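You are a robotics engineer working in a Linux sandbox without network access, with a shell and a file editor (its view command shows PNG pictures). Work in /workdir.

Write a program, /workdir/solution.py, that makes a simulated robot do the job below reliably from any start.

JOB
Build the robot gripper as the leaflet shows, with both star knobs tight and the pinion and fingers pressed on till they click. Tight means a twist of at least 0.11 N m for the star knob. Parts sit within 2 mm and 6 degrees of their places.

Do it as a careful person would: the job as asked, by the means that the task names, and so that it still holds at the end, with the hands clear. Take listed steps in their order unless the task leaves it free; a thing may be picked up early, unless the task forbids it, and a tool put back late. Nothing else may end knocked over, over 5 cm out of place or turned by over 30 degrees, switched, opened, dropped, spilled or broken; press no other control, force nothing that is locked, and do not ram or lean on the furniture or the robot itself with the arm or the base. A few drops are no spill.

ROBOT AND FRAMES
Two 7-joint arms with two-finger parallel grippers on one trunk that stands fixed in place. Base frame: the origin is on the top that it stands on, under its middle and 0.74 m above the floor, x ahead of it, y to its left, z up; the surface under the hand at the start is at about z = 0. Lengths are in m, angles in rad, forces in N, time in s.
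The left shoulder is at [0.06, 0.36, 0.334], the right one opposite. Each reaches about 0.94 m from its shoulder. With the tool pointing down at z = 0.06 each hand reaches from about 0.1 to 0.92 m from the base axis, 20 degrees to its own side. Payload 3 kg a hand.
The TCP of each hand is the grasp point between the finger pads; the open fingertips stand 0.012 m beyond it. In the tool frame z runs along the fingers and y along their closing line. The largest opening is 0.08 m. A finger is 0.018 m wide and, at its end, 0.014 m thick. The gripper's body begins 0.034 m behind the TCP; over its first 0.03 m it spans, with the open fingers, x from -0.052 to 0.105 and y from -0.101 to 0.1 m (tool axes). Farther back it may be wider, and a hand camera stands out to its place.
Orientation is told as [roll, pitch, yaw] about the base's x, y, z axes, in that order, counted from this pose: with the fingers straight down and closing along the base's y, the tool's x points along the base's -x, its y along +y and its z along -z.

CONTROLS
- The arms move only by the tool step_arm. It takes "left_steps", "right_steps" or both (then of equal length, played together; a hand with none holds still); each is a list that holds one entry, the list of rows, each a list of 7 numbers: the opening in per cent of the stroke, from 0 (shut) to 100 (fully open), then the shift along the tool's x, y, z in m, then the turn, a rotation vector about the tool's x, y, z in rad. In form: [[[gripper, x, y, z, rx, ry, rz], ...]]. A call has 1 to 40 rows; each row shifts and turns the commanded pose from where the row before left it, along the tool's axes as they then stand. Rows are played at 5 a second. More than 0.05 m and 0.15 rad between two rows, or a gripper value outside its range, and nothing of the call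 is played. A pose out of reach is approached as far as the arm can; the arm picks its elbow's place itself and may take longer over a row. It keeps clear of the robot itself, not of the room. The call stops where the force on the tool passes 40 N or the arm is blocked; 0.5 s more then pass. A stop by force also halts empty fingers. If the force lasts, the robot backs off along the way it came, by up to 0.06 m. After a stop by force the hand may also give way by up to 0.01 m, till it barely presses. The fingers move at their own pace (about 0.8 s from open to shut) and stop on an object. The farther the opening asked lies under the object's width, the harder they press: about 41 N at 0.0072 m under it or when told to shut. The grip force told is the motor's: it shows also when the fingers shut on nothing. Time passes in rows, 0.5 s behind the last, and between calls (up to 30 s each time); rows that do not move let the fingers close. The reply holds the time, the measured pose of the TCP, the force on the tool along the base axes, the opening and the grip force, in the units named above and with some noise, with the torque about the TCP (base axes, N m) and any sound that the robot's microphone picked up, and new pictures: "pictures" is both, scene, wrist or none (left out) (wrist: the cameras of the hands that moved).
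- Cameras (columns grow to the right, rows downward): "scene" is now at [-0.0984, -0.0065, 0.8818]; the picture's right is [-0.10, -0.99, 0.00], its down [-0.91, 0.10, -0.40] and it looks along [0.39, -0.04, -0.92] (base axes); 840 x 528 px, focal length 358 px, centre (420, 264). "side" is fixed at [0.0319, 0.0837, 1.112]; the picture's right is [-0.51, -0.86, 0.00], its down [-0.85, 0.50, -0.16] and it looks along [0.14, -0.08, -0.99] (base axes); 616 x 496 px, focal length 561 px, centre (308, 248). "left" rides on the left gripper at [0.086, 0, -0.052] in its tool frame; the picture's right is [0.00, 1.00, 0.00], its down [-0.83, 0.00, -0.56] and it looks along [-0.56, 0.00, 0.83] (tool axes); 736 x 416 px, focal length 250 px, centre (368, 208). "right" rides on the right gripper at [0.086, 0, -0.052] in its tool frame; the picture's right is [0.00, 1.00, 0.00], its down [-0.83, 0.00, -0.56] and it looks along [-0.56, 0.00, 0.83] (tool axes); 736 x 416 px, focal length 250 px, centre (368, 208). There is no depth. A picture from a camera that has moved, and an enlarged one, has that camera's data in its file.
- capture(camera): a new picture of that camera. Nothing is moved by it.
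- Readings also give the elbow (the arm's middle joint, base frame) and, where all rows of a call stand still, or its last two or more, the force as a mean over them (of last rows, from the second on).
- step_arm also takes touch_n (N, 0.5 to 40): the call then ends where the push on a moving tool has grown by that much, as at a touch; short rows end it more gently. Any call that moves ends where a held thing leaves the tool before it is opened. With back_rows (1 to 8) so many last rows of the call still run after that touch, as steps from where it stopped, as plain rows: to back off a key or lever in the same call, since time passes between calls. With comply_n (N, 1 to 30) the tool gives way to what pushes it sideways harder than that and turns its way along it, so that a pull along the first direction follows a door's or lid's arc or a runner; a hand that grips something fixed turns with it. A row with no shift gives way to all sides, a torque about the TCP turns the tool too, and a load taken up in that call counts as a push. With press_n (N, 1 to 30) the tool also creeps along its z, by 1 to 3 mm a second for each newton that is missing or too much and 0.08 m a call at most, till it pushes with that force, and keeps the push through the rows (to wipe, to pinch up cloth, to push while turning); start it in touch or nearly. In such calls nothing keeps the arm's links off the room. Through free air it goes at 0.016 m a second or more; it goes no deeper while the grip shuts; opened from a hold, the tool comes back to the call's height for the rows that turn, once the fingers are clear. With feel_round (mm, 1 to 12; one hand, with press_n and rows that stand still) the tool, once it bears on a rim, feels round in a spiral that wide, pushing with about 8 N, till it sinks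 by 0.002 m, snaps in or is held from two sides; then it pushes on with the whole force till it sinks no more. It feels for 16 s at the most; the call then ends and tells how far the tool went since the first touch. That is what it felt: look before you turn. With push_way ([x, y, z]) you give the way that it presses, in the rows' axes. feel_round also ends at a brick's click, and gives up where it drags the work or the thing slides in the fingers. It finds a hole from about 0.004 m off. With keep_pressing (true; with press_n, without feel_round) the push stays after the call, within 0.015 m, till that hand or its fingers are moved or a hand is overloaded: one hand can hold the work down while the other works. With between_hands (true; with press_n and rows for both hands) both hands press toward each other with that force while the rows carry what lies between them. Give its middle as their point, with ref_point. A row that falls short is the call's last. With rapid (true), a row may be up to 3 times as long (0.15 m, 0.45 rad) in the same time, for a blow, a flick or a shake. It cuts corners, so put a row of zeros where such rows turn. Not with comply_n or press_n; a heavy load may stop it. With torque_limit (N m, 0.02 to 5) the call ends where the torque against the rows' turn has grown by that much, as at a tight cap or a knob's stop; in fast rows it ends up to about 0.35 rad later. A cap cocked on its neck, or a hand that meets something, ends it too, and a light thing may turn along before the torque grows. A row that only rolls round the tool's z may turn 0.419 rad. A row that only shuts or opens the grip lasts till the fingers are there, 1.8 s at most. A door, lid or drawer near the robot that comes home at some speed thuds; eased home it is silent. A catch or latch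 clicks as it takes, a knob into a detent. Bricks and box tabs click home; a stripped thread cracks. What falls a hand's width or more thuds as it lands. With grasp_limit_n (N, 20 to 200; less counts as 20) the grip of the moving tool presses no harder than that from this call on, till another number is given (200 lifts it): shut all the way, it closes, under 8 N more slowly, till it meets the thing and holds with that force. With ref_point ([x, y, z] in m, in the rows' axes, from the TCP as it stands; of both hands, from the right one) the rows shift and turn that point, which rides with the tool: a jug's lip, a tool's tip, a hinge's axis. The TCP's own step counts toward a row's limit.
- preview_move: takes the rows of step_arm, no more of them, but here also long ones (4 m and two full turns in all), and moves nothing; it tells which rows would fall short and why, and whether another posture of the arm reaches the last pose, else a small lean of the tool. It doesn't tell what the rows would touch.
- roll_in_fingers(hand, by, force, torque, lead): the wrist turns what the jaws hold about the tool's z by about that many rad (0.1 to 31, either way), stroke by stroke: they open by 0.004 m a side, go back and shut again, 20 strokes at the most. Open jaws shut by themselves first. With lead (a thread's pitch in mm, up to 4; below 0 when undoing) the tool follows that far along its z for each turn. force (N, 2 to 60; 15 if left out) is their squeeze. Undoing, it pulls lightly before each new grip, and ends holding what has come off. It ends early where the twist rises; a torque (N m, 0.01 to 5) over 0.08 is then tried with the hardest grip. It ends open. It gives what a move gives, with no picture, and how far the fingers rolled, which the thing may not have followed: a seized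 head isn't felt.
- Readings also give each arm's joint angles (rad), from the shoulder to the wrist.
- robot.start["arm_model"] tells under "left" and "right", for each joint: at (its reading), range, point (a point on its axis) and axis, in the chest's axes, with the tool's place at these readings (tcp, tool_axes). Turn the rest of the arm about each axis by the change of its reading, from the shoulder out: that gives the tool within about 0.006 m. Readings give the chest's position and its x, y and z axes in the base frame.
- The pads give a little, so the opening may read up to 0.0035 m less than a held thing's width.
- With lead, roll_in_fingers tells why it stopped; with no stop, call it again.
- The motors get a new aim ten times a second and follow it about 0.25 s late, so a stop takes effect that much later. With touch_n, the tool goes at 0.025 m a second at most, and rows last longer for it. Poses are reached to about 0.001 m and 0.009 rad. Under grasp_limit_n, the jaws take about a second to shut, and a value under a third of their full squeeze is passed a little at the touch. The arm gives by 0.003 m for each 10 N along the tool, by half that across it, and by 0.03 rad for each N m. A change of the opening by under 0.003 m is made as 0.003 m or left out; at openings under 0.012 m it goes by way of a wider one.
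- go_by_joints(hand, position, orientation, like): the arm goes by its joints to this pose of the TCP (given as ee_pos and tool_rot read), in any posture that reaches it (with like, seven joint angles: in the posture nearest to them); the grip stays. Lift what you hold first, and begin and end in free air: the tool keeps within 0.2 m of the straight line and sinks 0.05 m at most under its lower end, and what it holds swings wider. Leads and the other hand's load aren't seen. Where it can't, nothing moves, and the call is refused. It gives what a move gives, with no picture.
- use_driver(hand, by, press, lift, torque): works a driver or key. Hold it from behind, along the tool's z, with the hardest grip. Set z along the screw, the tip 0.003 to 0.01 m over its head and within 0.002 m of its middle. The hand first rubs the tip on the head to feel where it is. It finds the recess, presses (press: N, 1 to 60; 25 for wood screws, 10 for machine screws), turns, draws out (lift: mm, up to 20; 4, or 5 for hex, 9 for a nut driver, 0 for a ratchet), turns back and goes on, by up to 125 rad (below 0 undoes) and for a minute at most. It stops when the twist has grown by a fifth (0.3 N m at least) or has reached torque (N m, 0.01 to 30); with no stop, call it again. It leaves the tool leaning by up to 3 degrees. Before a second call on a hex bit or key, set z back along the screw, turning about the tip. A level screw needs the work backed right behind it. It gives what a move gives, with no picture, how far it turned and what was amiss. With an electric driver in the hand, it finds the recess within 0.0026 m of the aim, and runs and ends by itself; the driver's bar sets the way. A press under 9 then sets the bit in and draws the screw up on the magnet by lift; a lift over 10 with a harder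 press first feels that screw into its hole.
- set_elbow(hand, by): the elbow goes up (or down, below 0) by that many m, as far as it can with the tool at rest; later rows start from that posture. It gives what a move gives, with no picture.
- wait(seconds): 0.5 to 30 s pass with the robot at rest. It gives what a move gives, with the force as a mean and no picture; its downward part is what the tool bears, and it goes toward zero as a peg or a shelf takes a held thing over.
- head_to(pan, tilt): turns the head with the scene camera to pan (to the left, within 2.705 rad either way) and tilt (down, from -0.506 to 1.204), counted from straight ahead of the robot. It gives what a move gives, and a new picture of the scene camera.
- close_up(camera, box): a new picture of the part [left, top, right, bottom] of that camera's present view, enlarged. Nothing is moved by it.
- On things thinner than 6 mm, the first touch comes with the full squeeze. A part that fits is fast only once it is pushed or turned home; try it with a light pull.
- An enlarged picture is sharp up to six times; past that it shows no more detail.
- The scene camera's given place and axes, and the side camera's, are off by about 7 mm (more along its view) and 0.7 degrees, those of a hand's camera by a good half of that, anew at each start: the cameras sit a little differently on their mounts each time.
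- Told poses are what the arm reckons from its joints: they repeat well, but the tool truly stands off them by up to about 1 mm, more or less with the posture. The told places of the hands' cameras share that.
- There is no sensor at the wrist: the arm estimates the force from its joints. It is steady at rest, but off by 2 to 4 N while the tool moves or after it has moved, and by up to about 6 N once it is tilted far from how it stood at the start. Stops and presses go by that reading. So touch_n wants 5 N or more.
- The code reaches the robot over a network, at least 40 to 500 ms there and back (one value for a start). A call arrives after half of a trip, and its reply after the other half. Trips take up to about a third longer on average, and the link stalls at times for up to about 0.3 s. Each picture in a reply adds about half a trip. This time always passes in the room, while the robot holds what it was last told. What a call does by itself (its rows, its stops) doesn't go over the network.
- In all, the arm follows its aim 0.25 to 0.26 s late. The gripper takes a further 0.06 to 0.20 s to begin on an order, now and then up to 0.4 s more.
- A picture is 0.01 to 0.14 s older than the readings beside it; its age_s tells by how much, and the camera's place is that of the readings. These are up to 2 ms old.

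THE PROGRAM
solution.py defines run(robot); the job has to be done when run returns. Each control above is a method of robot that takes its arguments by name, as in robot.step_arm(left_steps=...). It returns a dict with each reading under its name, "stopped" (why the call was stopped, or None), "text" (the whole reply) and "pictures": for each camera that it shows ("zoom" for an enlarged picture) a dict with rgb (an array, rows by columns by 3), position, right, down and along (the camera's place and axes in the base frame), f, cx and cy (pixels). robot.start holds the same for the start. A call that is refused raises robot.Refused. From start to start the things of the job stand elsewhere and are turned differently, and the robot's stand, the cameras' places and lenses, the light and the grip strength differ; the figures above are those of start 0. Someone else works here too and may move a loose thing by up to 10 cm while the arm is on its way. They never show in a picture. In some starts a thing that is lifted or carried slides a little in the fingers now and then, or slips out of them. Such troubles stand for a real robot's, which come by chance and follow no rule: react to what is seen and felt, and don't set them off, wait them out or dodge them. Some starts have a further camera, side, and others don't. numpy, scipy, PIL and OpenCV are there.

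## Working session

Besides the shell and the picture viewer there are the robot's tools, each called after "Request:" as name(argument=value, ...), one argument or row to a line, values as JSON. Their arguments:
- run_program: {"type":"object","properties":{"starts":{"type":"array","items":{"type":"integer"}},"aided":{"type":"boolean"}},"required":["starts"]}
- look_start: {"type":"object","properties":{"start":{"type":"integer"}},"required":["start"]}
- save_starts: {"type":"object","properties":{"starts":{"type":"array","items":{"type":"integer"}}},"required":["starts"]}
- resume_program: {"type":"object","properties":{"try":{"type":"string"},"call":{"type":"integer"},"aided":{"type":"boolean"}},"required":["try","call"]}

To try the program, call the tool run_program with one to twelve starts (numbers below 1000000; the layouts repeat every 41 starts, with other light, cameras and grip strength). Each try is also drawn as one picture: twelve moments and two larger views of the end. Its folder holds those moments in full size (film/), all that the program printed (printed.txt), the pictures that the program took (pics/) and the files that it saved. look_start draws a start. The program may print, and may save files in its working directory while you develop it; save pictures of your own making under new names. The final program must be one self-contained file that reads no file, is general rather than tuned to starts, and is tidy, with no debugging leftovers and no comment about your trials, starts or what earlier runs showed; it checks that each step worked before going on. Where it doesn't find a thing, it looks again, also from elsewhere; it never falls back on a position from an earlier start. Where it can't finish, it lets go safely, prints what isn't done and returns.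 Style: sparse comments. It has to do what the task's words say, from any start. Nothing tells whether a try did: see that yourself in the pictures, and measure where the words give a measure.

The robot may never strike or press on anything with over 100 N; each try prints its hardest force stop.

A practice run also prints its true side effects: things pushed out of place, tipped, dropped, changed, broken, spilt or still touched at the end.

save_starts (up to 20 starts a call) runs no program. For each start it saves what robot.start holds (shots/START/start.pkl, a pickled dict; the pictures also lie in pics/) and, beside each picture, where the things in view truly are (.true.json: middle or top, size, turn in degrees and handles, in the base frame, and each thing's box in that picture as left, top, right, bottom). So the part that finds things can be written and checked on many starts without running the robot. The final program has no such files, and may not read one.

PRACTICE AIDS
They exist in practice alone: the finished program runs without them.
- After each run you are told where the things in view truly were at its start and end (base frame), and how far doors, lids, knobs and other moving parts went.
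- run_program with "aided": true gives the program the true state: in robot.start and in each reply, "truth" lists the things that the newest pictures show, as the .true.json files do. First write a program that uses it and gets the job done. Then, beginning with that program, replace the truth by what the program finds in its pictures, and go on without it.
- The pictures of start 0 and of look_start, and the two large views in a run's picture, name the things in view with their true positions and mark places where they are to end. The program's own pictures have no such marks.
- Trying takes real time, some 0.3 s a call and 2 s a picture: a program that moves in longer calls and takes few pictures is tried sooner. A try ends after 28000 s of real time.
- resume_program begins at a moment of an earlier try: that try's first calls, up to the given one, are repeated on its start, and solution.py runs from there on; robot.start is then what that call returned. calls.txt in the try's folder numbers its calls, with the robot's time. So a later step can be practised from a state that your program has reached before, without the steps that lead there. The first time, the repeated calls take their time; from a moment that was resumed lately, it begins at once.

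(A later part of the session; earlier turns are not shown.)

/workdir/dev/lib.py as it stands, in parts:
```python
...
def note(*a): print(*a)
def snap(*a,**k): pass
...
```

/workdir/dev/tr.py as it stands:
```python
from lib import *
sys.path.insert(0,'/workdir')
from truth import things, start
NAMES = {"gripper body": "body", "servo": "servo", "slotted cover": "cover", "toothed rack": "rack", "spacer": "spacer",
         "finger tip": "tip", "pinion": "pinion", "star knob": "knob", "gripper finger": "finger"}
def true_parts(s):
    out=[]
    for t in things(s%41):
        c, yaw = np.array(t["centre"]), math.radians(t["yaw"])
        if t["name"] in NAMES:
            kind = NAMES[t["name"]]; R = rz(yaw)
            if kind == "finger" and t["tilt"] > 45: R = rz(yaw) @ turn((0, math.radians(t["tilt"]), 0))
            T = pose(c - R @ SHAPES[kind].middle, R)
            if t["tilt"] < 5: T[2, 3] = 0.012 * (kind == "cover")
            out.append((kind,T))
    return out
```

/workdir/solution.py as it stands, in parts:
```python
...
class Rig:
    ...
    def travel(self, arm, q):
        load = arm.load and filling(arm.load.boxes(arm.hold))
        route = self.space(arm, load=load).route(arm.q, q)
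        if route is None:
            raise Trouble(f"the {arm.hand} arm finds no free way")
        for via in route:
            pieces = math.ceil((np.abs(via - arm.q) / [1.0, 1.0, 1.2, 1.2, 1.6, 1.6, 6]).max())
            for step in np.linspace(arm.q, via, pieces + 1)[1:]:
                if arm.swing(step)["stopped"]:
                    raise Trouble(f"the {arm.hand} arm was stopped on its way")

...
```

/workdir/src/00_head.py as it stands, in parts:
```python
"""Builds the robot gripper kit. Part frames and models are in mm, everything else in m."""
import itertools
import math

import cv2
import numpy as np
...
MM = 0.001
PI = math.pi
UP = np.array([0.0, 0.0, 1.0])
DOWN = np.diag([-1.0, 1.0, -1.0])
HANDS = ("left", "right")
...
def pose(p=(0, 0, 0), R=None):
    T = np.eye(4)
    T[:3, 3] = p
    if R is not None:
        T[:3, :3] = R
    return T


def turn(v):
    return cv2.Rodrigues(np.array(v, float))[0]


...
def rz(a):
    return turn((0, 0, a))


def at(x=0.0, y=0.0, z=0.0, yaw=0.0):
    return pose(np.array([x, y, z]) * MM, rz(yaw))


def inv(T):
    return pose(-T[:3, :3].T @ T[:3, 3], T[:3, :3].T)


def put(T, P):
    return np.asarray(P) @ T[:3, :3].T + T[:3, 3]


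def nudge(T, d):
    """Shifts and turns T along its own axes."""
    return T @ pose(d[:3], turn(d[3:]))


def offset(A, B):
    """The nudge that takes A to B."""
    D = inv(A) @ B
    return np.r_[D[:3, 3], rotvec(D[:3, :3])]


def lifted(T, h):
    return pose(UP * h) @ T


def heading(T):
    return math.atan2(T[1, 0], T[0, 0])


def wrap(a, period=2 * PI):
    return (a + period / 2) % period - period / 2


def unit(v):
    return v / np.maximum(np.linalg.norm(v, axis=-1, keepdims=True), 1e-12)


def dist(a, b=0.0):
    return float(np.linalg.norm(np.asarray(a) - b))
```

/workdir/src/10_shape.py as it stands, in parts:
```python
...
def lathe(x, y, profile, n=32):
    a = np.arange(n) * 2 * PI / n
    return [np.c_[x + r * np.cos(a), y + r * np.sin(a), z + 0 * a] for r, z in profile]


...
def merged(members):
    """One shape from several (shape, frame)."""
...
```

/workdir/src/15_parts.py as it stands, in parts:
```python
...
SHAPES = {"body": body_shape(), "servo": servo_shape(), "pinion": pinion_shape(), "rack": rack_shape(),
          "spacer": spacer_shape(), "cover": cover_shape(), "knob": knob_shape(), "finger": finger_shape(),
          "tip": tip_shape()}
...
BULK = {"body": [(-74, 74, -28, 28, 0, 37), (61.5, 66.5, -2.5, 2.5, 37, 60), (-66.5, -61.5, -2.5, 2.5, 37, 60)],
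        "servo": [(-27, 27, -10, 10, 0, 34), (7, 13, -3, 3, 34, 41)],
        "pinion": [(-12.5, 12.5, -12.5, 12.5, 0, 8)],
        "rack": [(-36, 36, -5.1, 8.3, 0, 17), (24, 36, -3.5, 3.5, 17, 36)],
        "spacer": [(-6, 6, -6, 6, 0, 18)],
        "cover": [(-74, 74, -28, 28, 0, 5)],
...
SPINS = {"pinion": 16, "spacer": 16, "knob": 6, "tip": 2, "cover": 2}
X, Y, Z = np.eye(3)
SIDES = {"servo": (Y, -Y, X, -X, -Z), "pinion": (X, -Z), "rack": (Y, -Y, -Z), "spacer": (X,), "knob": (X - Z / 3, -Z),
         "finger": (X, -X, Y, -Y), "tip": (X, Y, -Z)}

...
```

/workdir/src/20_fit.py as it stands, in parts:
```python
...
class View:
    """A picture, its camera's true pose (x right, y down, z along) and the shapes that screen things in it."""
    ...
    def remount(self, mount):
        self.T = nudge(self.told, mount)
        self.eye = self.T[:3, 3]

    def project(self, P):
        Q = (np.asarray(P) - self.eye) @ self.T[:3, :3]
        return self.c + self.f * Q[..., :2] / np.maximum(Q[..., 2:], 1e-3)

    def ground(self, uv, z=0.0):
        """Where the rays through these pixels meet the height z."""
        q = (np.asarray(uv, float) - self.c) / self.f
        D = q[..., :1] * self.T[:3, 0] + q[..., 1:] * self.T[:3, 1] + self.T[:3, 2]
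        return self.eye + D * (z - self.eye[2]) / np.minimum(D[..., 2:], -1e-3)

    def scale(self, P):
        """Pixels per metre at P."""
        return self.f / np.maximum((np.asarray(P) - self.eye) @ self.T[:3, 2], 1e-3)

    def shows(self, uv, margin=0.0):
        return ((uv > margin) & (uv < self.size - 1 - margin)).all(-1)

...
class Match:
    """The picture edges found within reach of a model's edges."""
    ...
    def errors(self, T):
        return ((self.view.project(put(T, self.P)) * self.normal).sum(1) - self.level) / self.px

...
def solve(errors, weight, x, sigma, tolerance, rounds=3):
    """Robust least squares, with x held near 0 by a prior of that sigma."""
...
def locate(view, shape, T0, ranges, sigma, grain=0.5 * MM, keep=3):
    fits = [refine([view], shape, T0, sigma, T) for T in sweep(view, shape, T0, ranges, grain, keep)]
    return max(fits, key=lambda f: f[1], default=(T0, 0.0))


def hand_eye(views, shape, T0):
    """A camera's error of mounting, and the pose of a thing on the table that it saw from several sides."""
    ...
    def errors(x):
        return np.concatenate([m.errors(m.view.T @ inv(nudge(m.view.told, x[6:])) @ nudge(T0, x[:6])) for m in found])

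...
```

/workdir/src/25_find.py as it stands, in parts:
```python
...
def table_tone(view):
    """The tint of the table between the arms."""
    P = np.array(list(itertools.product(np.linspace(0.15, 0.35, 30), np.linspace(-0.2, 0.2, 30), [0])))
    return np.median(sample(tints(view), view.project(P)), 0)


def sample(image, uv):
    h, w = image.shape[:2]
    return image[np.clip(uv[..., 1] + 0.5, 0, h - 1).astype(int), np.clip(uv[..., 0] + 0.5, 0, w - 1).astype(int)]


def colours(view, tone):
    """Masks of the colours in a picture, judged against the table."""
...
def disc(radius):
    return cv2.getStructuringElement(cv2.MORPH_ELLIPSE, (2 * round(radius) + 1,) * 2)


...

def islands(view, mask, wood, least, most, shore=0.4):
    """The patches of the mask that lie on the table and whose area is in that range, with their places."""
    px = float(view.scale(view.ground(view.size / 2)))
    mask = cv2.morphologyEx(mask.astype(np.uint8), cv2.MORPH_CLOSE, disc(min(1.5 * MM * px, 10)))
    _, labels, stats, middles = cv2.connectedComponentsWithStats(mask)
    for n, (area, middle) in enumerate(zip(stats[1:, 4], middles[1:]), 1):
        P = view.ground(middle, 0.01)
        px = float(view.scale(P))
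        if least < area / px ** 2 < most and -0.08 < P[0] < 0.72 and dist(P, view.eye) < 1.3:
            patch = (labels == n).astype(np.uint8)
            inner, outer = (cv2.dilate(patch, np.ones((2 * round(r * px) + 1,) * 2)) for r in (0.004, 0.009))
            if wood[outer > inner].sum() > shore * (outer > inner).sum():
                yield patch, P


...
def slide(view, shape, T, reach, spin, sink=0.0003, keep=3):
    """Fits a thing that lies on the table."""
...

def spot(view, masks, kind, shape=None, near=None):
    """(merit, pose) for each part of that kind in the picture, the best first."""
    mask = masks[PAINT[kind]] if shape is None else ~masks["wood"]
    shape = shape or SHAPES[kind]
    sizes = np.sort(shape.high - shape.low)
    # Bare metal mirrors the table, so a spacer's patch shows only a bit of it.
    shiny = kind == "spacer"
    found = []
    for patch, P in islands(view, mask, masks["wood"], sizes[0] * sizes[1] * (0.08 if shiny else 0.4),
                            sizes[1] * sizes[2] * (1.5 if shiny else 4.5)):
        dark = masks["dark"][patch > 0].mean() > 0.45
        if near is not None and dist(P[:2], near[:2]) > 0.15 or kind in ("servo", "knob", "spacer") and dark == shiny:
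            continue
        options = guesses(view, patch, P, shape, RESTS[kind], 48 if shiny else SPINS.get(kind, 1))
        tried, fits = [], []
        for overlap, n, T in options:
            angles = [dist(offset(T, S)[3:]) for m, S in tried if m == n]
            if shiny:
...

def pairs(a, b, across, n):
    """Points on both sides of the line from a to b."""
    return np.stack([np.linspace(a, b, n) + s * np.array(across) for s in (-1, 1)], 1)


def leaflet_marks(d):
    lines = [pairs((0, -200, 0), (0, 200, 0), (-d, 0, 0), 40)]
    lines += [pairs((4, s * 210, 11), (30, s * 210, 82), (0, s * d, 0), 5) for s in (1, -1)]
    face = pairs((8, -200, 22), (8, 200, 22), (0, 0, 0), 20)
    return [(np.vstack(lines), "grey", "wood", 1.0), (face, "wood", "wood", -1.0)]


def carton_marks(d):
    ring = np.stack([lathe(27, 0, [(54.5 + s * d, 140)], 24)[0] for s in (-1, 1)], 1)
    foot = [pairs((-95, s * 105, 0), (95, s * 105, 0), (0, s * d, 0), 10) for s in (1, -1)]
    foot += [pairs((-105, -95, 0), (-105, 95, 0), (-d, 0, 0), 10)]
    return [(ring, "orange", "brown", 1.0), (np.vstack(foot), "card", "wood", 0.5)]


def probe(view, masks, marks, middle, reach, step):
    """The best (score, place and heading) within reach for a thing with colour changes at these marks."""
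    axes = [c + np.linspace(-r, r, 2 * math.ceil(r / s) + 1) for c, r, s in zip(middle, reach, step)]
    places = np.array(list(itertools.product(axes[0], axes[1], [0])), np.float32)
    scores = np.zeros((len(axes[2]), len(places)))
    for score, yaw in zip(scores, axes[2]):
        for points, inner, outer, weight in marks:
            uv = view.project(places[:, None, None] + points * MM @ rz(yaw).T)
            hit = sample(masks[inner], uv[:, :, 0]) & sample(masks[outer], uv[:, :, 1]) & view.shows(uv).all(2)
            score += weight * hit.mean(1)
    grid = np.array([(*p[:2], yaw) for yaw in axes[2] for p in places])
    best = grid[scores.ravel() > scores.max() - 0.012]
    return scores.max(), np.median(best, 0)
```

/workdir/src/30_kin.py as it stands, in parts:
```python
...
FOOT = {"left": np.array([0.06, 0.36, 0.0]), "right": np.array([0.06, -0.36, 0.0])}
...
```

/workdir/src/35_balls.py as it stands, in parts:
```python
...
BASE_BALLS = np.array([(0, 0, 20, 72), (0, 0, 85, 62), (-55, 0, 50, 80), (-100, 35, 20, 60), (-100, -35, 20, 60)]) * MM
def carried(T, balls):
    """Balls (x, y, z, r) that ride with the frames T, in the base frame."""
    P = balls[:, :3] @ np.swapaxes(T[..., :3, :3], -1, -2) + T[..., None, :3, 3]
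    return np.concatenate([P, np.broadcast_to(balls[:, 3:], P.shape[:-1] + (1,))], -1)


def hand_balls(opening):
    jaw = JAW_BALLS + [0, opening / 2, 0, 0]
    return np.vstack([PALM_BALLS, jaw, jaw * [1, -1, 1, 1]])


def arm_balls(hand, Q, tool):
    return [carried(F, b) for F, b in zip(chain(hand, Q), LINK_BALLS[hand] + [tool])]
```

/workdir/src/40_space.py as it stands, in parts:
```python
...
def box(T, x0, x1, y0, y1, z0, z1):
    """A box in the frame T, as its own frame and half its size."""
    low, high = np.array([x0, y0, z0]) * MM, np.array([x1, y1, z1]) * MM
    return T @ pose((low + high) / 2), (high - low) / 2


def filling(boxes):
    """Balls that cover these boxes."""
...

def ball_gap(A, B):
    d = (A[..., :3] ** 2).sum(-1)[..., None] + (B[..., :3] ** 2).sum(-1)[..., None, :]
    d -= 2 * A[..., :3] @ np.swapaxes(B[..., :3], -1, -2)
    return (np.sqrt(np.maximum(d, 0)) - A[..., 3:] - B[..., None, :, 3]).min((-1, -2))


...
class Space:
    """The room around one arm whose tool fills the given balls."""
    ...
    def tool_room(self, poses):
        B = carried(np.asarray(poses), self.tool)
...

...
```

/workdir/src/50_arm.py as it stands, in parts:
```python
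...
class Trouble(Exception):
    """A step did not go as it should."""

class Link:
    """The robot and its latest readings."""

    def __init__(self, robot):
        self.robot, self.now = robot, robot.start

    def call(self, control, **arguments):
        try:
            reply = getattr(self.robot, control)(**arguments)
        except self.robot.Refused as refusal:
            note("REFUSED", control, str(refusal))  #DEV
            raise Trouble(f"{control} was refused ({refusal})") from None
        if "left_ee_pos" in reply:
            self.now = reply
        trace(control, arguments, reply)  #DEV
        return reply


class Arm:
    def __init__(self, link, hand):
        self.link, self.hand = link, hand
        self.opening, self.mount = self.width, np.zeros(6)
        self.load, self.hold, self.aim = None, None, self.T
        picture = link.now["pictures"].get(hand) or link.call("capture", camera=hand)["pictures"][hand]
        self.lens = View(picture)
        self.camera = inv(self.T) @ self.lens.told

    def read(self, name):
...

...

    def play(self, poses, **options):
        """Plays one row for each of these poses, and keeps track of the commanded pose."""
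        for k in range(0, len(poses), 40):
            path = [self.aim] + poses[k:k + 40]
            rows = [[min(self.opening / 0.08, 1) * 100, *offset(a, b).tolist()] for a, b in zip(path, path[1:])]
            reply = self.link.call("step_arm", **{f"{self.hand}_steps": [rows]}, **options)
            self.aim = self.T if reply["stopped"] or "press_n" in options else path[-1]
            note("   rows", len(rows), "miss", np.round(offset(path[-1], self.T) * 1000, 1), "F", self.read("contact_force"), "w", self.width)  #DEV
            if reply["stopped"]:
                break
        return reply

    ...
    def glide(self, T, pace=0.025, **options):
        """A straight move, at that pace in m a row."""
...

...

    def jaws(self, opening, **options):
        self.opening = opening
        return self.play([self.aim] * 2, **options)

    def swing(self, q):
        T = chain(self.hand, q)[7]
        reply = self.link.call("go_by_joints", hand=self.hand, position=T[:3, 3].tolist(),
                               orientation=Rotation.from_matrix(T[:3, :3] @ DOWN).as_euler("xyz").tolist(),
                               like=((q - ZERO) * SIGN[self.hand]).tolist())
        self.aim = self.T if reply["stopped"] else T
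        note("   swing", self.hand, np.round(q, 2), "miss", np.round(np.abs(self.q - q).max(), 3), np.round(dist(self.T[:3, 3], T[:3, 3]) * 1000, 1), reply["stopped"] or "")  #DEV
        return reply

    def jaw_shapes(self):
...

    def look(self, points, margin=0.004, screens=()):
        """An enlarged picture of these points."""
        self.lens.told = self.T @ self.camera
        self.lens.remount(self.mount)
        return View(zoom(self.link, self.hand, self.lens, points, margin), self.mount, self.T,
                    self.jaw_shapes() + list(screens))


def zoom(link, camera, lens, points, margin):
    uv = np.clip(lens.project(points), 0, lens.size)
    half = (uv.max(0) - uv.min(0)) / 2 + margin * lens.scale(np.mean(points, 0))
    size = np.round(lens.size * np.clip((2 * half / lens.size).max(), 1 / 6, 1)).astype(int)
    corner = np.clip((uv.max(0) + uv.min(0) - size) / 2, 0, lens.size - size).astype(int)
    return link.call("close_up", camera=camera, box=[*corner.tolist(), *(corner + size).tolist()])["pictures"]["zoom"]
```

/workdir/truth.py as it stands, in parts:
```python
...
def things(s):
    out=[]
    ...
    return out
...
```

```bash
cd /workdir; python - <<'E'
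p='src/00_head.py'; s=open(p).read()
s=s.replace("import itertools\nimport math\n","import itertools\nimport math\nfrom collections import namedtuple\n")
s=s.replace("UP = np.array([0.0, 0.0, 1.0])\n","X, Y, Z = np.eye(3)\nUP = Z\n")
open(p,'w').write(s)
p='src/15_parts.py'; s=open(p).read()
s=s.replace("X, Y, Z = np.eye(3)\n","")
s=s.replace('''SIDES = {"servo": (Y, -Y, X, -X, -Z), "pinion": (X, -Z), "rack": (Y, -Y, -Z), "spacer": (X,), "knob": (X - Z / 3, -Z),
         "finger": (X, -X, Y, -Y), "tip": (X, Y, -Z)}''','''SIDES = {"servo": (Y, -Y, X, -X, -Z), "pinion": (X + Y / 5, -Z), "rack": (Y, -Y, -Z), "spacer": (X,), "knob": (Y, -Z),
         "finger": (X, -X, Y, -Y), "tip": (X, Y, -Z)}''')
open(p,'w').write(s)

p='src/25_find.py'; s=open(p).read()
s=s.replace('''def spot(view, masks''','''def triangulate(steep, low, shape, T, spin):
    """Betters a pose found in a steep view by a second view from low down."""
    frame = pose(put(T, shape.middle))
    L = inv(frame) @ T
    shape = merged([(shape, L)])
    near, quality = locate(low, shape, frame, (0.002, 0.002, 0, 0, 0, 0), (0.003, 0.003, 0, 0, 0, spin))
    if quality < 0.15:
        return T, quality
    found = [Match(steep, shape, frame, 0.2 * MM), Match(low, shape, near, 0.2 * MM)]
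    x = solve(lambda y: np.concatenate([m.errors(nudge(frame, y)) for m in found]),
              np.concatenate([m.weight / m.weight.sum() * 20 for m in found]), np.zeros(6),
              (0.01, 0.01, 0.001, 0, 0, spin), 0.002)
    note("  low", round(quality, 2), mm(offset(frame, near)), "joint", mm(x))  #DEV
    return nudge(frame, x) @ L, quality


def spot(view, masks''')
s=s.replace("sizes[1] * sizes[2] * (1.5 if shiny else 4.5)):","sizes[1] * sizes[2] * (1.5 if shiny else 4.5), 0.65 if shiny else 0.35):")
s=s.replace("least, most, shore=0.4):","least, most, shore):")
a=s.index("def pairs")
s=s[:a]+'''def pairs(a, b, across, n):
    """Points on both sides of the line from a to b."""
    return np.stack([np.linspace(a, b, n) + s * np.array(across) for s in (-1, 1)], 1)


def leaflet_marks(d):
    lines = [pairs((0, -200, 0), (0, 200, 0), (-d, 0, 0), 40)]
    lines += [pairs((4, s * 210, 11), (30, s * 210, 82), (0, s * d, 0), 5) for s in (1, -1)]
    face = pairs((8, -200, 22), (8, 200, 22), (0, 0, 0), 20)
    return [(np.vstack(lines), "grey", "wood", 1.0), (face, "wood", "wood", -1.0)]


def carton_marks(d):
    ring = np.stack([lathe(27, 0, [(54.5 + s * d, 140)], 24)[0] for s in (-1, 1)], 1)
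    foot = [pairs((-95, s * 105, 0), (95, s * 105, 0), (0, s * d, 0), 10) for s in (1, -1)]
    foot += [pairs((-105, -95, 0), (-105, 95, 0), (-d, 0, 0), 10)]
    return [(ring, "orange", "brown", 1.0), (np.vstack(foot), "card", "wood", 0.5)]


def probe(view, masks, marks, middle, reach, step):
    """The score and (x, y, heading) of the best place within reach for a thing whose colour changes at the marks."""
    xs, ys, yaws = (c + np.linspace(-r, r, 2 * math.ceil(r / s) + 1) for c, r, s in zip(middle, reach, step))
    places = np.array(list(itertools.product(xs, ys, [0])))
    scores = np.zeros((len(yaws), len(places)))
    for score, yaw in zip(scores, yaws):
        for points, inner, outer, weight in marks:
            uv = view.project(places[:, None, None] + points * MM @ rz(yaw).T)
            hit = sample(masks[inner], uv[:, :, 0]) & sample(masks[outer], uv[:, :, 1]) & view.shows(uv).all(2)
            score += weight * hit.mean(1)
    k, n = np.nonzero(scores > scores.max() - 0.012)
    return scores.max(), np.median(np.c_[places[n, :2], yaws[k]], 0)


class Bulky:
    """A leaflet on its stand, or the stack of cartons."""

    def __init__(self, kind, place):
        self.kind, self.T, self.rough = kind, pose((*place[:2], 0), rz(place[2])), False
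        self.marks = leaflet_marks if kind == "leaflet" else carton_marks

    def boxes(self):
        if self.kind == "carton":
            return [box(self.T, -112, 112, -112, 112, 0, 140)]
        return [box(self.T @ pose(R=turn((0, 0.35, 0))), 0, 60, -210, 210, 0, 282), box(self.T, 97, 193, -210, 210, 0, 265)]

    def refit(self, view, masks):
        score, place = probe(view, masks, self.marks(3), (*self.T[:2, 3], heading(self.T)), (0.02, 0.02, 0.06),
                             (0.002, 0.004, 0.01))
        note("  refit", self.kind, round(score, 2), mm(place - (*self.T[:2, 3], heading(self.T))))  #DEV
        if score > 0.15:
            self.T = pose((*place[:2], 0), rz(place[2]))


def bulky_things(view, masks):
    """(score, thing) for the leaflets and cartons in a wide picture."""
    found = []
    for kind, marks, step in (("leaflet", leaflet_marks, (0.01, 0.02, 0.05)), ("carton", carton_marks, (0.015, 0.015, 0.1))):
        for y in np.arange(-1.0, 1.1, 0.25):
            score, place = probe(view, masks, marks(9), (0.47, y, 0), (0.16, 0.13, 0.2), step)
            if score > 0.35:
                found.append((score, Bulky(kind, place)))
    return found
'''
open(p,'w').write(s)

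p='src/50_arm.py'; s=open(p).read()
s=s.replace('''class Link:''','''class Lost(Trouble):
    """A part is not where it should be; it was last near that place."""

    def __init__(self, message, kind, place):
        super().__init__(message)
        self.kind, self.place = kind, place


class Link:''')
s=s.replace('''        self.load, self.hold, self.aim = None, None, self.T
''','''        self.load, self.hold, self.gripped, self.aim = None, None, 0.0, self.T
''')
s=s.replace('''    def play(self, poses''','''    def mind_load(self, reply):
        if self.load and self.opening == 0 and ("left the tool" in (reply["stopped"] or "") or self.width < self.gripped / 2):
            kind, self.load = self.load.kind, None
            raise Lost(f"the {kind} slipped out of the {self.hand} hand", kind, self.T[:3, 3] * [1, 1, 0])
        return reply

    def play(self, poses''')
s=s.replace('''            if reply["stopped"]:
                break
        return reply''','''            if self.mind_load(reply)["stopped"]:
                break
        return reply''')
s=s.replace('''reply["stopped"] or "")  #DEV
        return reply''','''reply["stopped"] or "")  #DEV
        return self.mind_load(reply)''')
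s=s.replace('''    def jaws(self, opening, **options):
        self.opening = opening
        return self.play([self.aim] * 2, **options)
''','''    def jaws(self, opening):
        self.opening = opening
        for _ in range(3):
            self.play([self.aim] * 2)
            if self.width > opening - 2 * MM:
                return
        raise Trouble(f"the {self.hand} jaws don't open")
''')
s=s.replace('''    def look(self, points, margin=0.004, screens=()):
        """An enlarged picture of these points."""
        self.lens.told = self.T @ self.camera
        self.lens.remount(self.mount)
        return View(zoom(self.link, self.hand, self.lens, points, margin), self.mount, self.T,
                    self.jaw_shapes() + list(screens))
''','''    def wide(self):
        return View(self.link.call("capture", camera=self.hand)["pictures"][self.hand], self.mount, self.T, self.jaw_shapes())

    def look(self, points, margin=0.004, screens=()):
        """An enlarged picture of these points."""
        lens = self.lens
        lens.told = self.T @ self.camera
        lens.remount(self.mount)
        uv = np.clip(lens.project(points), 0, lens.size)
        extent = uv.max(0) - uv.min(0) + 2 * margin * lens.scale(np.mean(points, 0))
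        size = np.round(lens.size * np.clip((extent / lens.size).max(), 1 / 6, 1)).astype(int)
        corner = np.clip((uv.max(0) + uv.min(0) - size) / 2, 0, lens.size - size).astype(int)
        return View(self.link.zoom(self.hand, corner, size), self.mount, self.T, self.jaw_shapes() + list(screens))
''')
s=s[:s.index("\n\ndef zoom(")]
s=s.replace('''        trace(control, arguments, reply)  #DEV
        return reply
''','''        trace(control, arguments, reply)  #DEV
        return reply

    def zoom(self, camera, corner, size):
        return self.call("close_up", camera=camera, box=[*corner.tolist(), *(corner + size).tolist()])["pictures"]["zoom"]
''')
open(p,'w').write(s)
E
cat > src/60_rig.py <<'E'


# ---------------------------------------------------------------- the table and the two arms

PARKED = {hand: np.array([q1, -0.45, 0, -2.35, 0, 1.4, 0.8]) for hand, q1 in zip(HANDS, (0.7, -0.7))}
MAST = [box(at(), -110, 80, -50, 50, 0, 115), box(at(), -160, 22, -40, 40, 115, 1000)]
FENCES = [box(at(), 735, 1200, -1500, 1500, 0, 1200), box(at(), -600, 800, 790, 1200, 0, 1200)]


class Thing:
    def __init__(self, kind, T, merit=1.0, rough=False):
        self.kind, self.shape, self.T, self.merit, self.rough = kind, SHAPES[kind], T, merit, rough
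        self.members = [(kind, np.eye(4))]

    def boxes(self, T=None):
        T = self.T if T is None else T
        return [box(T @ seat, *b) for kind, seat in self.members for b in BULK[kind]]

    def points(self, T=None):
        corners = list(itertools.product(*zip(self.shape.low, self.shape.high)))
        return put(self.T if T is None else T, corners)

    @property
    def middle(self):
        return put(self.T, self.shape.middle)

    @property
    def upright(self):
        return self.T[2, 2] > 0.98

    @property
    def spin(self):
        """How far to look for its heading."""
        return 0 if self.kind == "spacer" and self.upright else 0.06

    def take_in(self, kind, seat):
        self.members.append((kind, seat))
        self.shape = merged([(SHAPES[k], S) for k, S in self.members])


class Clutter:
    def __init__(self, T, size, rough=False):
        self.T, self.size, self.rough = T, np.array(size), rough

    def boxes(self):
        return [(lifted(self.T, self.size[2] / 2), self.size / 2)]


class Rig:
    def __init__(self, robot):
        self.link = Link(robot)
        self.arms = [Arm(self.link, hand) for hand in HANDS]
        self.things, self.bulky, self.clutter = [], [], []

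    def other(self, arm):
        return self.arms[arm is self.arms[0]]

    def obstacles(self, skip=()):
        return MAST + [b for t in self.things + self.bulky + self.clutter if t not in skip for b in t.boxes()]

    def space(self, arm, opening, skip=(), beside=None, load=np.zeros((0, 4))):
        """The room for an arm with that opening and load, beside the other arm's balls (parked, if not given)."""
        other = self.other(arm).hand
        beside = arm_balls(other, PARKED[other], hand_balls(0.08)) if beside is None else beside
        balls = np.vstack(beside + [carried(pose(FOOT[other]), BASE_BALLS)]) + [0, 0, 0, 8 * MM]
        return Space(arm.hand, np.vstack([hand_balls(opening), load]), self.obstacles(skip) + FENCES, balls)

    def travel(self, arm, q):
        other = self.other(arm)
        load = filling(arm.load.boxes(arm.hold) if arm.load else [])
        route = self.space(arm, arm.width, (), arm_balls(other.hand, other.q, hand_balls(other.width)), load).route(arm.q, q)
        if route is None:
            raise Trouble(f"the {arm.hand} arm finds no free way")
        for via in route:
            pieces = math.ceil((np.abs(via - arm.q) / [1.0, 1.0, 1.2, 1.2, 1.6, 1.6, 6]).max())
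            for step in np.linspace(arm.q, via, pieces + 1)[1:]:
                if arm.swing(step)["stopped"]:
                    raise Trouble(f"the {arm.hand} arm was stopped on its way")
                if dist(arm.q, step) > 0.4:
                    raise Trouble(f"the {arm.hand} arm took another posture")

    def park(self, arm):
        if dist(arm.q, PARKED[arm.hand]) > 0.2:
            self.travel(arm, PARKED[arm.hand])

    def engage(self, arm, q):
        self.park(self.other(arm))
        self.travel(arm, q)

    def effort(self, arm, q):
        """The cost of bringing an arm to that posture."""
        other = self.other(arm)
        return 0.12 * dist(arm.q, q) + 0.3 * (dist(other.q, PARKED[other.hand]) > 0.2)

    def viewpoints(self, arm, P, height, yaws=np.arange(12) * PI / 6):
        """(cost, posture, heading) for upright poses of the hand from which its camera sees P."""
        space, found = self.space(arm, arm.width), []
        for yaw in yaws:
            T = pose(P + UP * height, rz(yaw) @ DOWN) @ pose((0.35 * height - 0.07, 0, 0))
            stance = space.tool_room(T) > 0.02 and space.stance([T])
            if stance:
                found.append((*stance, yaw))
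        return found
E
cat > src/65_scout.py <<'E'


# ---------------------------------------------------------------- looking for things

CELLS = np.array(list(itertools.product(np.arange(-0.04, 0.66, 0.02), np.arange(-0.9, 0.62, 0.02), [0.01])))
SURE = 0.33


class Scout(Rig):
    def __init__(self, robot):
        super().__init__(robot)
        self.tone, self.decoys, self.body = None, [], None

    def head_view(self, pan=0.0):
        return View(self.link.call("head_to", pan=pan, tilt=1.2)["pictures"]["scene"])

    def survey(self):
        """Clears the view, then finds the kit and all that stands around it."""
        self.clutter = [Clutter(at(600), (0.44, 2.4, 0.29))]
        for arm in self.arms:
            arm.glide(pose((-0.04, 0, max(0.36 - arm.T[2, 3], 0))) @ arm.T)
        for arm in self.arms:
            self.park(arm)
        views = {"scene": self.head_view(), **{arm.hand: arm.wide() for arm in self.arms}}
        self.tone, self.clutter = table_tone(views["scene"]), []
        masks = {camera: colours(view, self.tone) for camera, view in views.items()}
        seen = [(score, thing, camera) for camera in views for score, thing in bulky_things(views[camera], masks[camera])]
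        for score, thing, camera in sorted(seen, key=lambda s: -s[0]):
            if all(dist(thing.T[:2, 3], t.T[:2, 3]) > (0.4 if t.kind == thing.kind else 0.15) for t in self.bulky):
                thing.refit(views[camera], masks[camera])
                thing.rough = camera == "scene"
                self.bulky.append(thing)
                say("bulky", thing.kind, camera, round(score, 2), thing.T[:2, 3], round(math.degrees(heading(thing.T))))  #DEV
        cells = CELLS
        for camera, view in views.items():
            cells = self.scan(camera, view, cells, SHAPES)
        for camera, view in views.items():
            self.map_clutter(view, masks[camera], camera == "scene")

    def map_clutter(self, view, masks, rough):
        known = self.things + self.clutter
        for patch, P in islands(view, ~masks["wood"], masks["wood"], 100 * MM ** 2, 0.02, 0.6):
            outline = view.ground(cv2.findNonZero(patch)[:, 0], 0.008)[:, :2]
            middle, size, angle = cv2.minAreaRect(outline.astype(np.float32))
            if dist(P[:2], view.eye[:2]) < 1.2 * view.eye[2] and max(size) < 0.17 and min(size) > 0.008:
                thing = Clutter(pose((*middle, 0), rz(math.radians(angle))), (*size, min(0.8 * min(size), 0.06)), rough)
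                if not any(self.overlap(thing, t, 0.005 if t.rough == rough else 0.02) for t in known):
                    self.clutter.append(thing)

    @staticmethod
    def overlap(clutter, thing, margin):
        return clearance(thing.boxes(), clutter.T[:3, 3]) < margin

    def scan(self, camera, view, cells, kinds):
        """Looks closely at those cells of the table that a wide picture shows, and gives back the others."""
        masks = colours(view, self.tone)
        px = float(view.scale(view.ground(view.size / 2)))
        table = masks["wood"].astype(np.uint8)
        for patch, _ in islands(view, ~masks["wood"], masks["wood"], 0, 0.02, 0.5):
            table |= cv2.dilate(patch, disc(2))
        self.record(view, [k for k in kinds if SHAPES[k].radius * px > 22])
        uv = view.project(cells)
        facing = unit(view.eye - cells)
        todo = view.shows(uv, 6) & (sample(table, uv) > 0) & (facing[:, 2] > 0.62) & (facing @ view.T[:3, 2] < -0.3)
        done = np.zeros(len(cells), bool)
        size = np.round(view.size * np.clip(0.75 * MM * px, 1 / 6, 0.6)).astype(int)
        corners = np.array(list(itertools.product(*(np.linspace(0, n, 25).astype(int) for n in view.size - size))))
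        rim = np.minimum(0.025 * px, size / 8)
        inside = (np.abs(uv - (corners + size / 2)[:, None]) < size / 2 - rim).all(2)
        while (inside @ (todo & ~done).astype(int)).max() > min(25, len(cells) // 20):
            best = (inside @ (todo & ~done).astype(int)).argmax()
            self.record(View(self.link.zoom(camera, corners[best], size), offset(view.told, view.T), view.tool, view.screens), kinds)
            done |= inside[best] & todo
        return cells[~done]

    def record(self, view, kinds):
        masks = colours(view, self.tone)
        for kind in kinds:
            rivals = [t for t in self.things if t.kind == kind]
            shape = self.body.shape if kind == "body" and self.body and len(self.body.members) > 1 else None
            for merit, T in spot(view, masks, kind, shape):
                thing = Thing(kind, T, merit - 0.15 * (kind == "spacer" and T[2, 2] < 0.9), view.tool is None)
                taken = [t for t in self.things if t is self.body and clearance(t.boxes(), thing.middle) < 0.002]
                if thing.merit < SURE or taken or any(k == kind and dist(P, thing.middle) < 0.02 for k, P in self.decoys):
                    continue
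                twin = min(rivals, key=lambda t: dist(t.middle, thing.middle), default=None)
                if twin and dist(twin.middle, thing.middle) < 0.02 + thing.shape.radius / 2:
                    rivals.remove(twin)
                    if twin.merit > thing.merit:
                        continue
                    self.things.remove(twin)
                note("  seen", kind, round(thing.merit, 2), thing.middle, "up", T[2, :3], round(math.degrees(heading(T))))  #DEV
                self.add(thing)

    def add(self, thing):
        self.things.append(thing)
        self.clutter = [c for c in self.clutter if not self.overlap(c, thing, 0.005)]

    def loose(self, kind):
        return [t for t in self.things if t.kind == kind]

    def lookouts(self, near):
        """Yields (camera, wide picture) from one place after another, beginning near that place."""
        def hover(P, height, count):
            options = [(c + self.effort(a, q), a, q, yaw) for a in self.arms for c, q, yaw in self.viewpoints(a, P, height)]
            for _ in range(count):
                if options:
                    _, arm, q, yaw = min(options, key=lambda o: o[0])
                    options = [o for o in options if abs(wrap(o[3] - yaw)) > 1.8]
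                    self.engage(arm, q)
                    yield arm.hand, arm.wide()

        if near is not None:
            yield from hover(near, 0.24, 1)
        for arm in self.arms:
            self.park(arm)
        yield "scene", self.head_view()
        for arm in self.arms:
            yield arm.hand, arm.wide()
        for pan in (-0.9, 0.9):
            view = self.head_view(pan)
            yield "scene", view
        self.head_view()
        places = [(0.12, 0.12), (0.12, -0.12), (0.4, 0.2), (0.4, -0.2), (0.3, -0.6), (0.3, 0.5), (0.1, -0.65)]
        for P in [t.middle for t in [self.body] if t] + [np.array([*p, 0]) for p in places]:
            yield from hover(P * [1, 1, 0], 0.24, 2)

    def search(self, kind, near=None):
        """Looks about until it sees a part of that kind that it didn't know of."""
        before = len(self.loose(kind))
        for k, (camera, view) in enumerate(self.lookouts(near)):
            close = k == 0 and near is not None and camera != "scene"
            self.scan(camera, view, CELLS[np.linalg.norm(CELLS - near, axis=1) < 0.2] if close else CELLS, [kind])
            if len(self.loose(kind)) > before:
                if camera == "scene":
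                    self.link.call("head_to", pan=0.0, tilt=1.2)
                return True
        return False

    def identify(self, arm, thing):
        """Measures a thing from close by, and gives the picture."""
        view = arm.look(thing.points(), 0.016)
        masks = colours(view, self.tone)
        T, quality = slide(view, thing.shape, thing.T, 0.012, thing.spin)
        fits = [(quality * (1.1 if thing.upright else 1), T)]
        if quality < 0.4 or thing is not self.body:
            fits += spot(view, masks, thing.kind, thing.shape if len(thing.members) > 1 else None)
        others = [t.middle for t in self.loose(thing.kind) if t is not thing]
        merit, T = max((f for f in fits if all(dist(put(f[1], thing.shape.middle), P) > 0.015 for P in others)),
                       key=lambda f: f[0], default=(0, T))
        snap("see_" + thing.kind, view, [(thing.shape, T)])  #DEV
        say("identify", thing.kind, arm.hand, [round(f[0], 2) for f in fits], mm(put(T, thing.shape.middle) - thing.middle), "up", T[2, :3])  #DEV
        if merit < SURE:
            self.things.remove(thing)
            if sample(masks["wood"], view.project(thing.shape.P @ thing.T[:3, :3].T + thing.T[:3, 3])).mean() < 0.5:
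                self.decoys.append((thing.kind, thing.middle))
            raise Lost(f"the {thing.kind} isn't where it was", thing.kind, thing.middle * [1, 1, 0])
        thing.T, thing.merit, thing.rough = T, 1.0, False
        return view

    def calibrate(self, arm):
        """Finds how the hand's camera sits, from four views of the body."""
        body = self.body
        sets = list(itertools.combinations(self.viewpoints(arm, body.middle, 0.11), 4))
        if not sets:
            return False
        best = min(sets, key=lambda s: sum(o[0] for o in s) + 2 * abs(sum(np.exp(1j * o[2]) for o in s)))
        views = []
        for _, q, _ in sorted(best, key=lambda o: o[1][6], reverse=bool(arm.q[6] > 0)):
            self.engage(arm, q)
            views.append(arm.look(body.points(), 0.012) if views else self.identify(arm, body))
        result = hand_eye(views, body.shape, body.T - pose((0, 0, body.T[2, 3])) + np.eye(4))
        if result is None:
            raise Trouble("the views of the body don't agree")
        arm.mount, body.T = result
        return True
E
cat >> src/40_space.py <<'E'
E
python - <<'E'
p='/workdir/src/40_space.py'; s=open(p).read()
s=s.replace('''def ball_gap(A, B):''','''def clearance(boxes, P):
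    """The distance from the points P to the nearest box."""
    return np.min([np.linalg.norm(np.maximum(np.abs(put(inv(T), P)) - half, 0), axis=-1) for T, half in boxes], 0)


def ball_gap(A, B):''')
open(p,'w').write(s)
E
cat >> dev/hooks.py <<'E'


def mm(x): return np.round(np.asarray(x) * 1000, 1)
E
cat >> dev/lib.py <<'E'
def mm(x): return np.round(np.asarray(x) * 1000, 1)
def say(*a): print(*a)
def trace(*a): pass
E
cat > dev/x3.py <<'E'
def run(robot):
    rig = Scout(robot)
    t0 = _time.process_time()
    rig.survey()
    note("cpu", _time.process_time() - t0)
    pickle.dump(dict(things=[(t.kind, t.T, t.merit, t.rough) for t in rig.things], bulky=[(t.kind, t.T, t.rough) for t in rig.bulky], clutter=[(c.T, c.size) for c in rig.clutter]), open("survey.pkl", "wb"))
    print(sorted((t.kind, round(float(t.merit), 2)) for t in rig.things))
E
cat > dev/t23.py <<'E'
from tr import *
import time
for s in (125,149,130):
    d=f'/workdir/runs/015_start{s}/pics/'
    tone=table_tone(View(load(d+'007_scene')))
    print([(t['name'][:11],t['centre'][:2],t['yaw']) for t in things(s%41) if t['name']=='leaflet' or 'carton' in t['name']])
    for f in ('007_scene','016_left','018_right'):
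        v=View(load(d+f)); m=colours(v,tone); t0=time.time()
        print('  ',f,[(round(q,2),b.kind,b.T[:2,3].round(3).tolist(),round(math.degrees(heading(b.T)))) for q,b in bulky_things(v,m)],round(time.time()-t0,1))
E
cd dev; python t23.py
```

```text
[('leaflet', [0.605, -0.538], -95.0)]
   007_scene [(np.float64(0.46), 'leaflet', [0.5, -0.62], -3), (np.float64(0.66), 'leaflet', [0.5, -0.519], -6), (np.float64(0.55), 'leaflet', [0.5, 0.13], 0), (np.float64(1.0), 'leaflet', [0.505, 0.194], 0)] 0.9
   016_left [(np.float64(0.46), 'leaflet', [0.5, -0.62], -6), (np.float64(0.6), 'leaflet', [0.505, -0.537], -6), (np.float64(0.59), 'leaflet', [0.51, 0.13], 0), (np.float64(0.86), 'leaflet', [0.51, 0.194], 0)] 1.0
   018_right [(np.float64(0.61), 'carton', [0.463, -1.022], -3)] 0.9
[('carton of o', [0.46, -0.626], -85.0), ('carton of g', [0.46, -0.62], -92.0), ('leaflet', [0.624, -0.15], -90.0)]
   007_scene [(np.float64(0.88), 'leaflet', [0.52, -0.157], 0), (np.float64(0.67), 'leaflet', [0.52, -0.13], 0), (np.float64(0.59), 'leaflet', [0.51, 0.602], 0), (np.float64(0.54), 'leaflet', [0.51, 0.62], -3), (np.float64(1.08), 'carton', [0.47, -0.634], 0), (np.float64(1.04), 'carton', [0.47, -0.63], -6)] 0.9
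   016_left [(np.float64(0.78), 'leaflet', [0.52, -0.157], 0), (np.float64(0.74), 'leaflet', [0.515, -0.13], 0), (np.float64(0.46), 'leaflet', [0.5, 0.611], 0), (np.float64(0.38), 'leaflet', [0.505, 0.62], -1)] 1.0
   018_right [] 0.9
[('leaflet', [0.629, -0.259], -88.0), ('carton of o', [0.46, -0.726], -85.0)]
   007_scene [(np.float64(0.44), 'leaflet', [0.54, -0.37], 3), (np.float64(1.0), 'leaflet', [0.54, -0.269], 0), (np.float64(0.74), 'leaflet', [0.52, 0.5], -3), (np.float64(0.42), 'leaflet', [0.52, 0.62], 0), (np.float64(0.68), 'carton', [0.47, -0.721], -11)] 1.0
   016_left [(np.float64(0.52), 'leaflet', [0.55, -0.37], 3), (np.float64(0.82), 'leaflet', [0.55, -0.287], 3), (np.float64(0.6), 'leaflet', [0.52, 0.5], 3)] 1.0
   018_right [] 1.0
```

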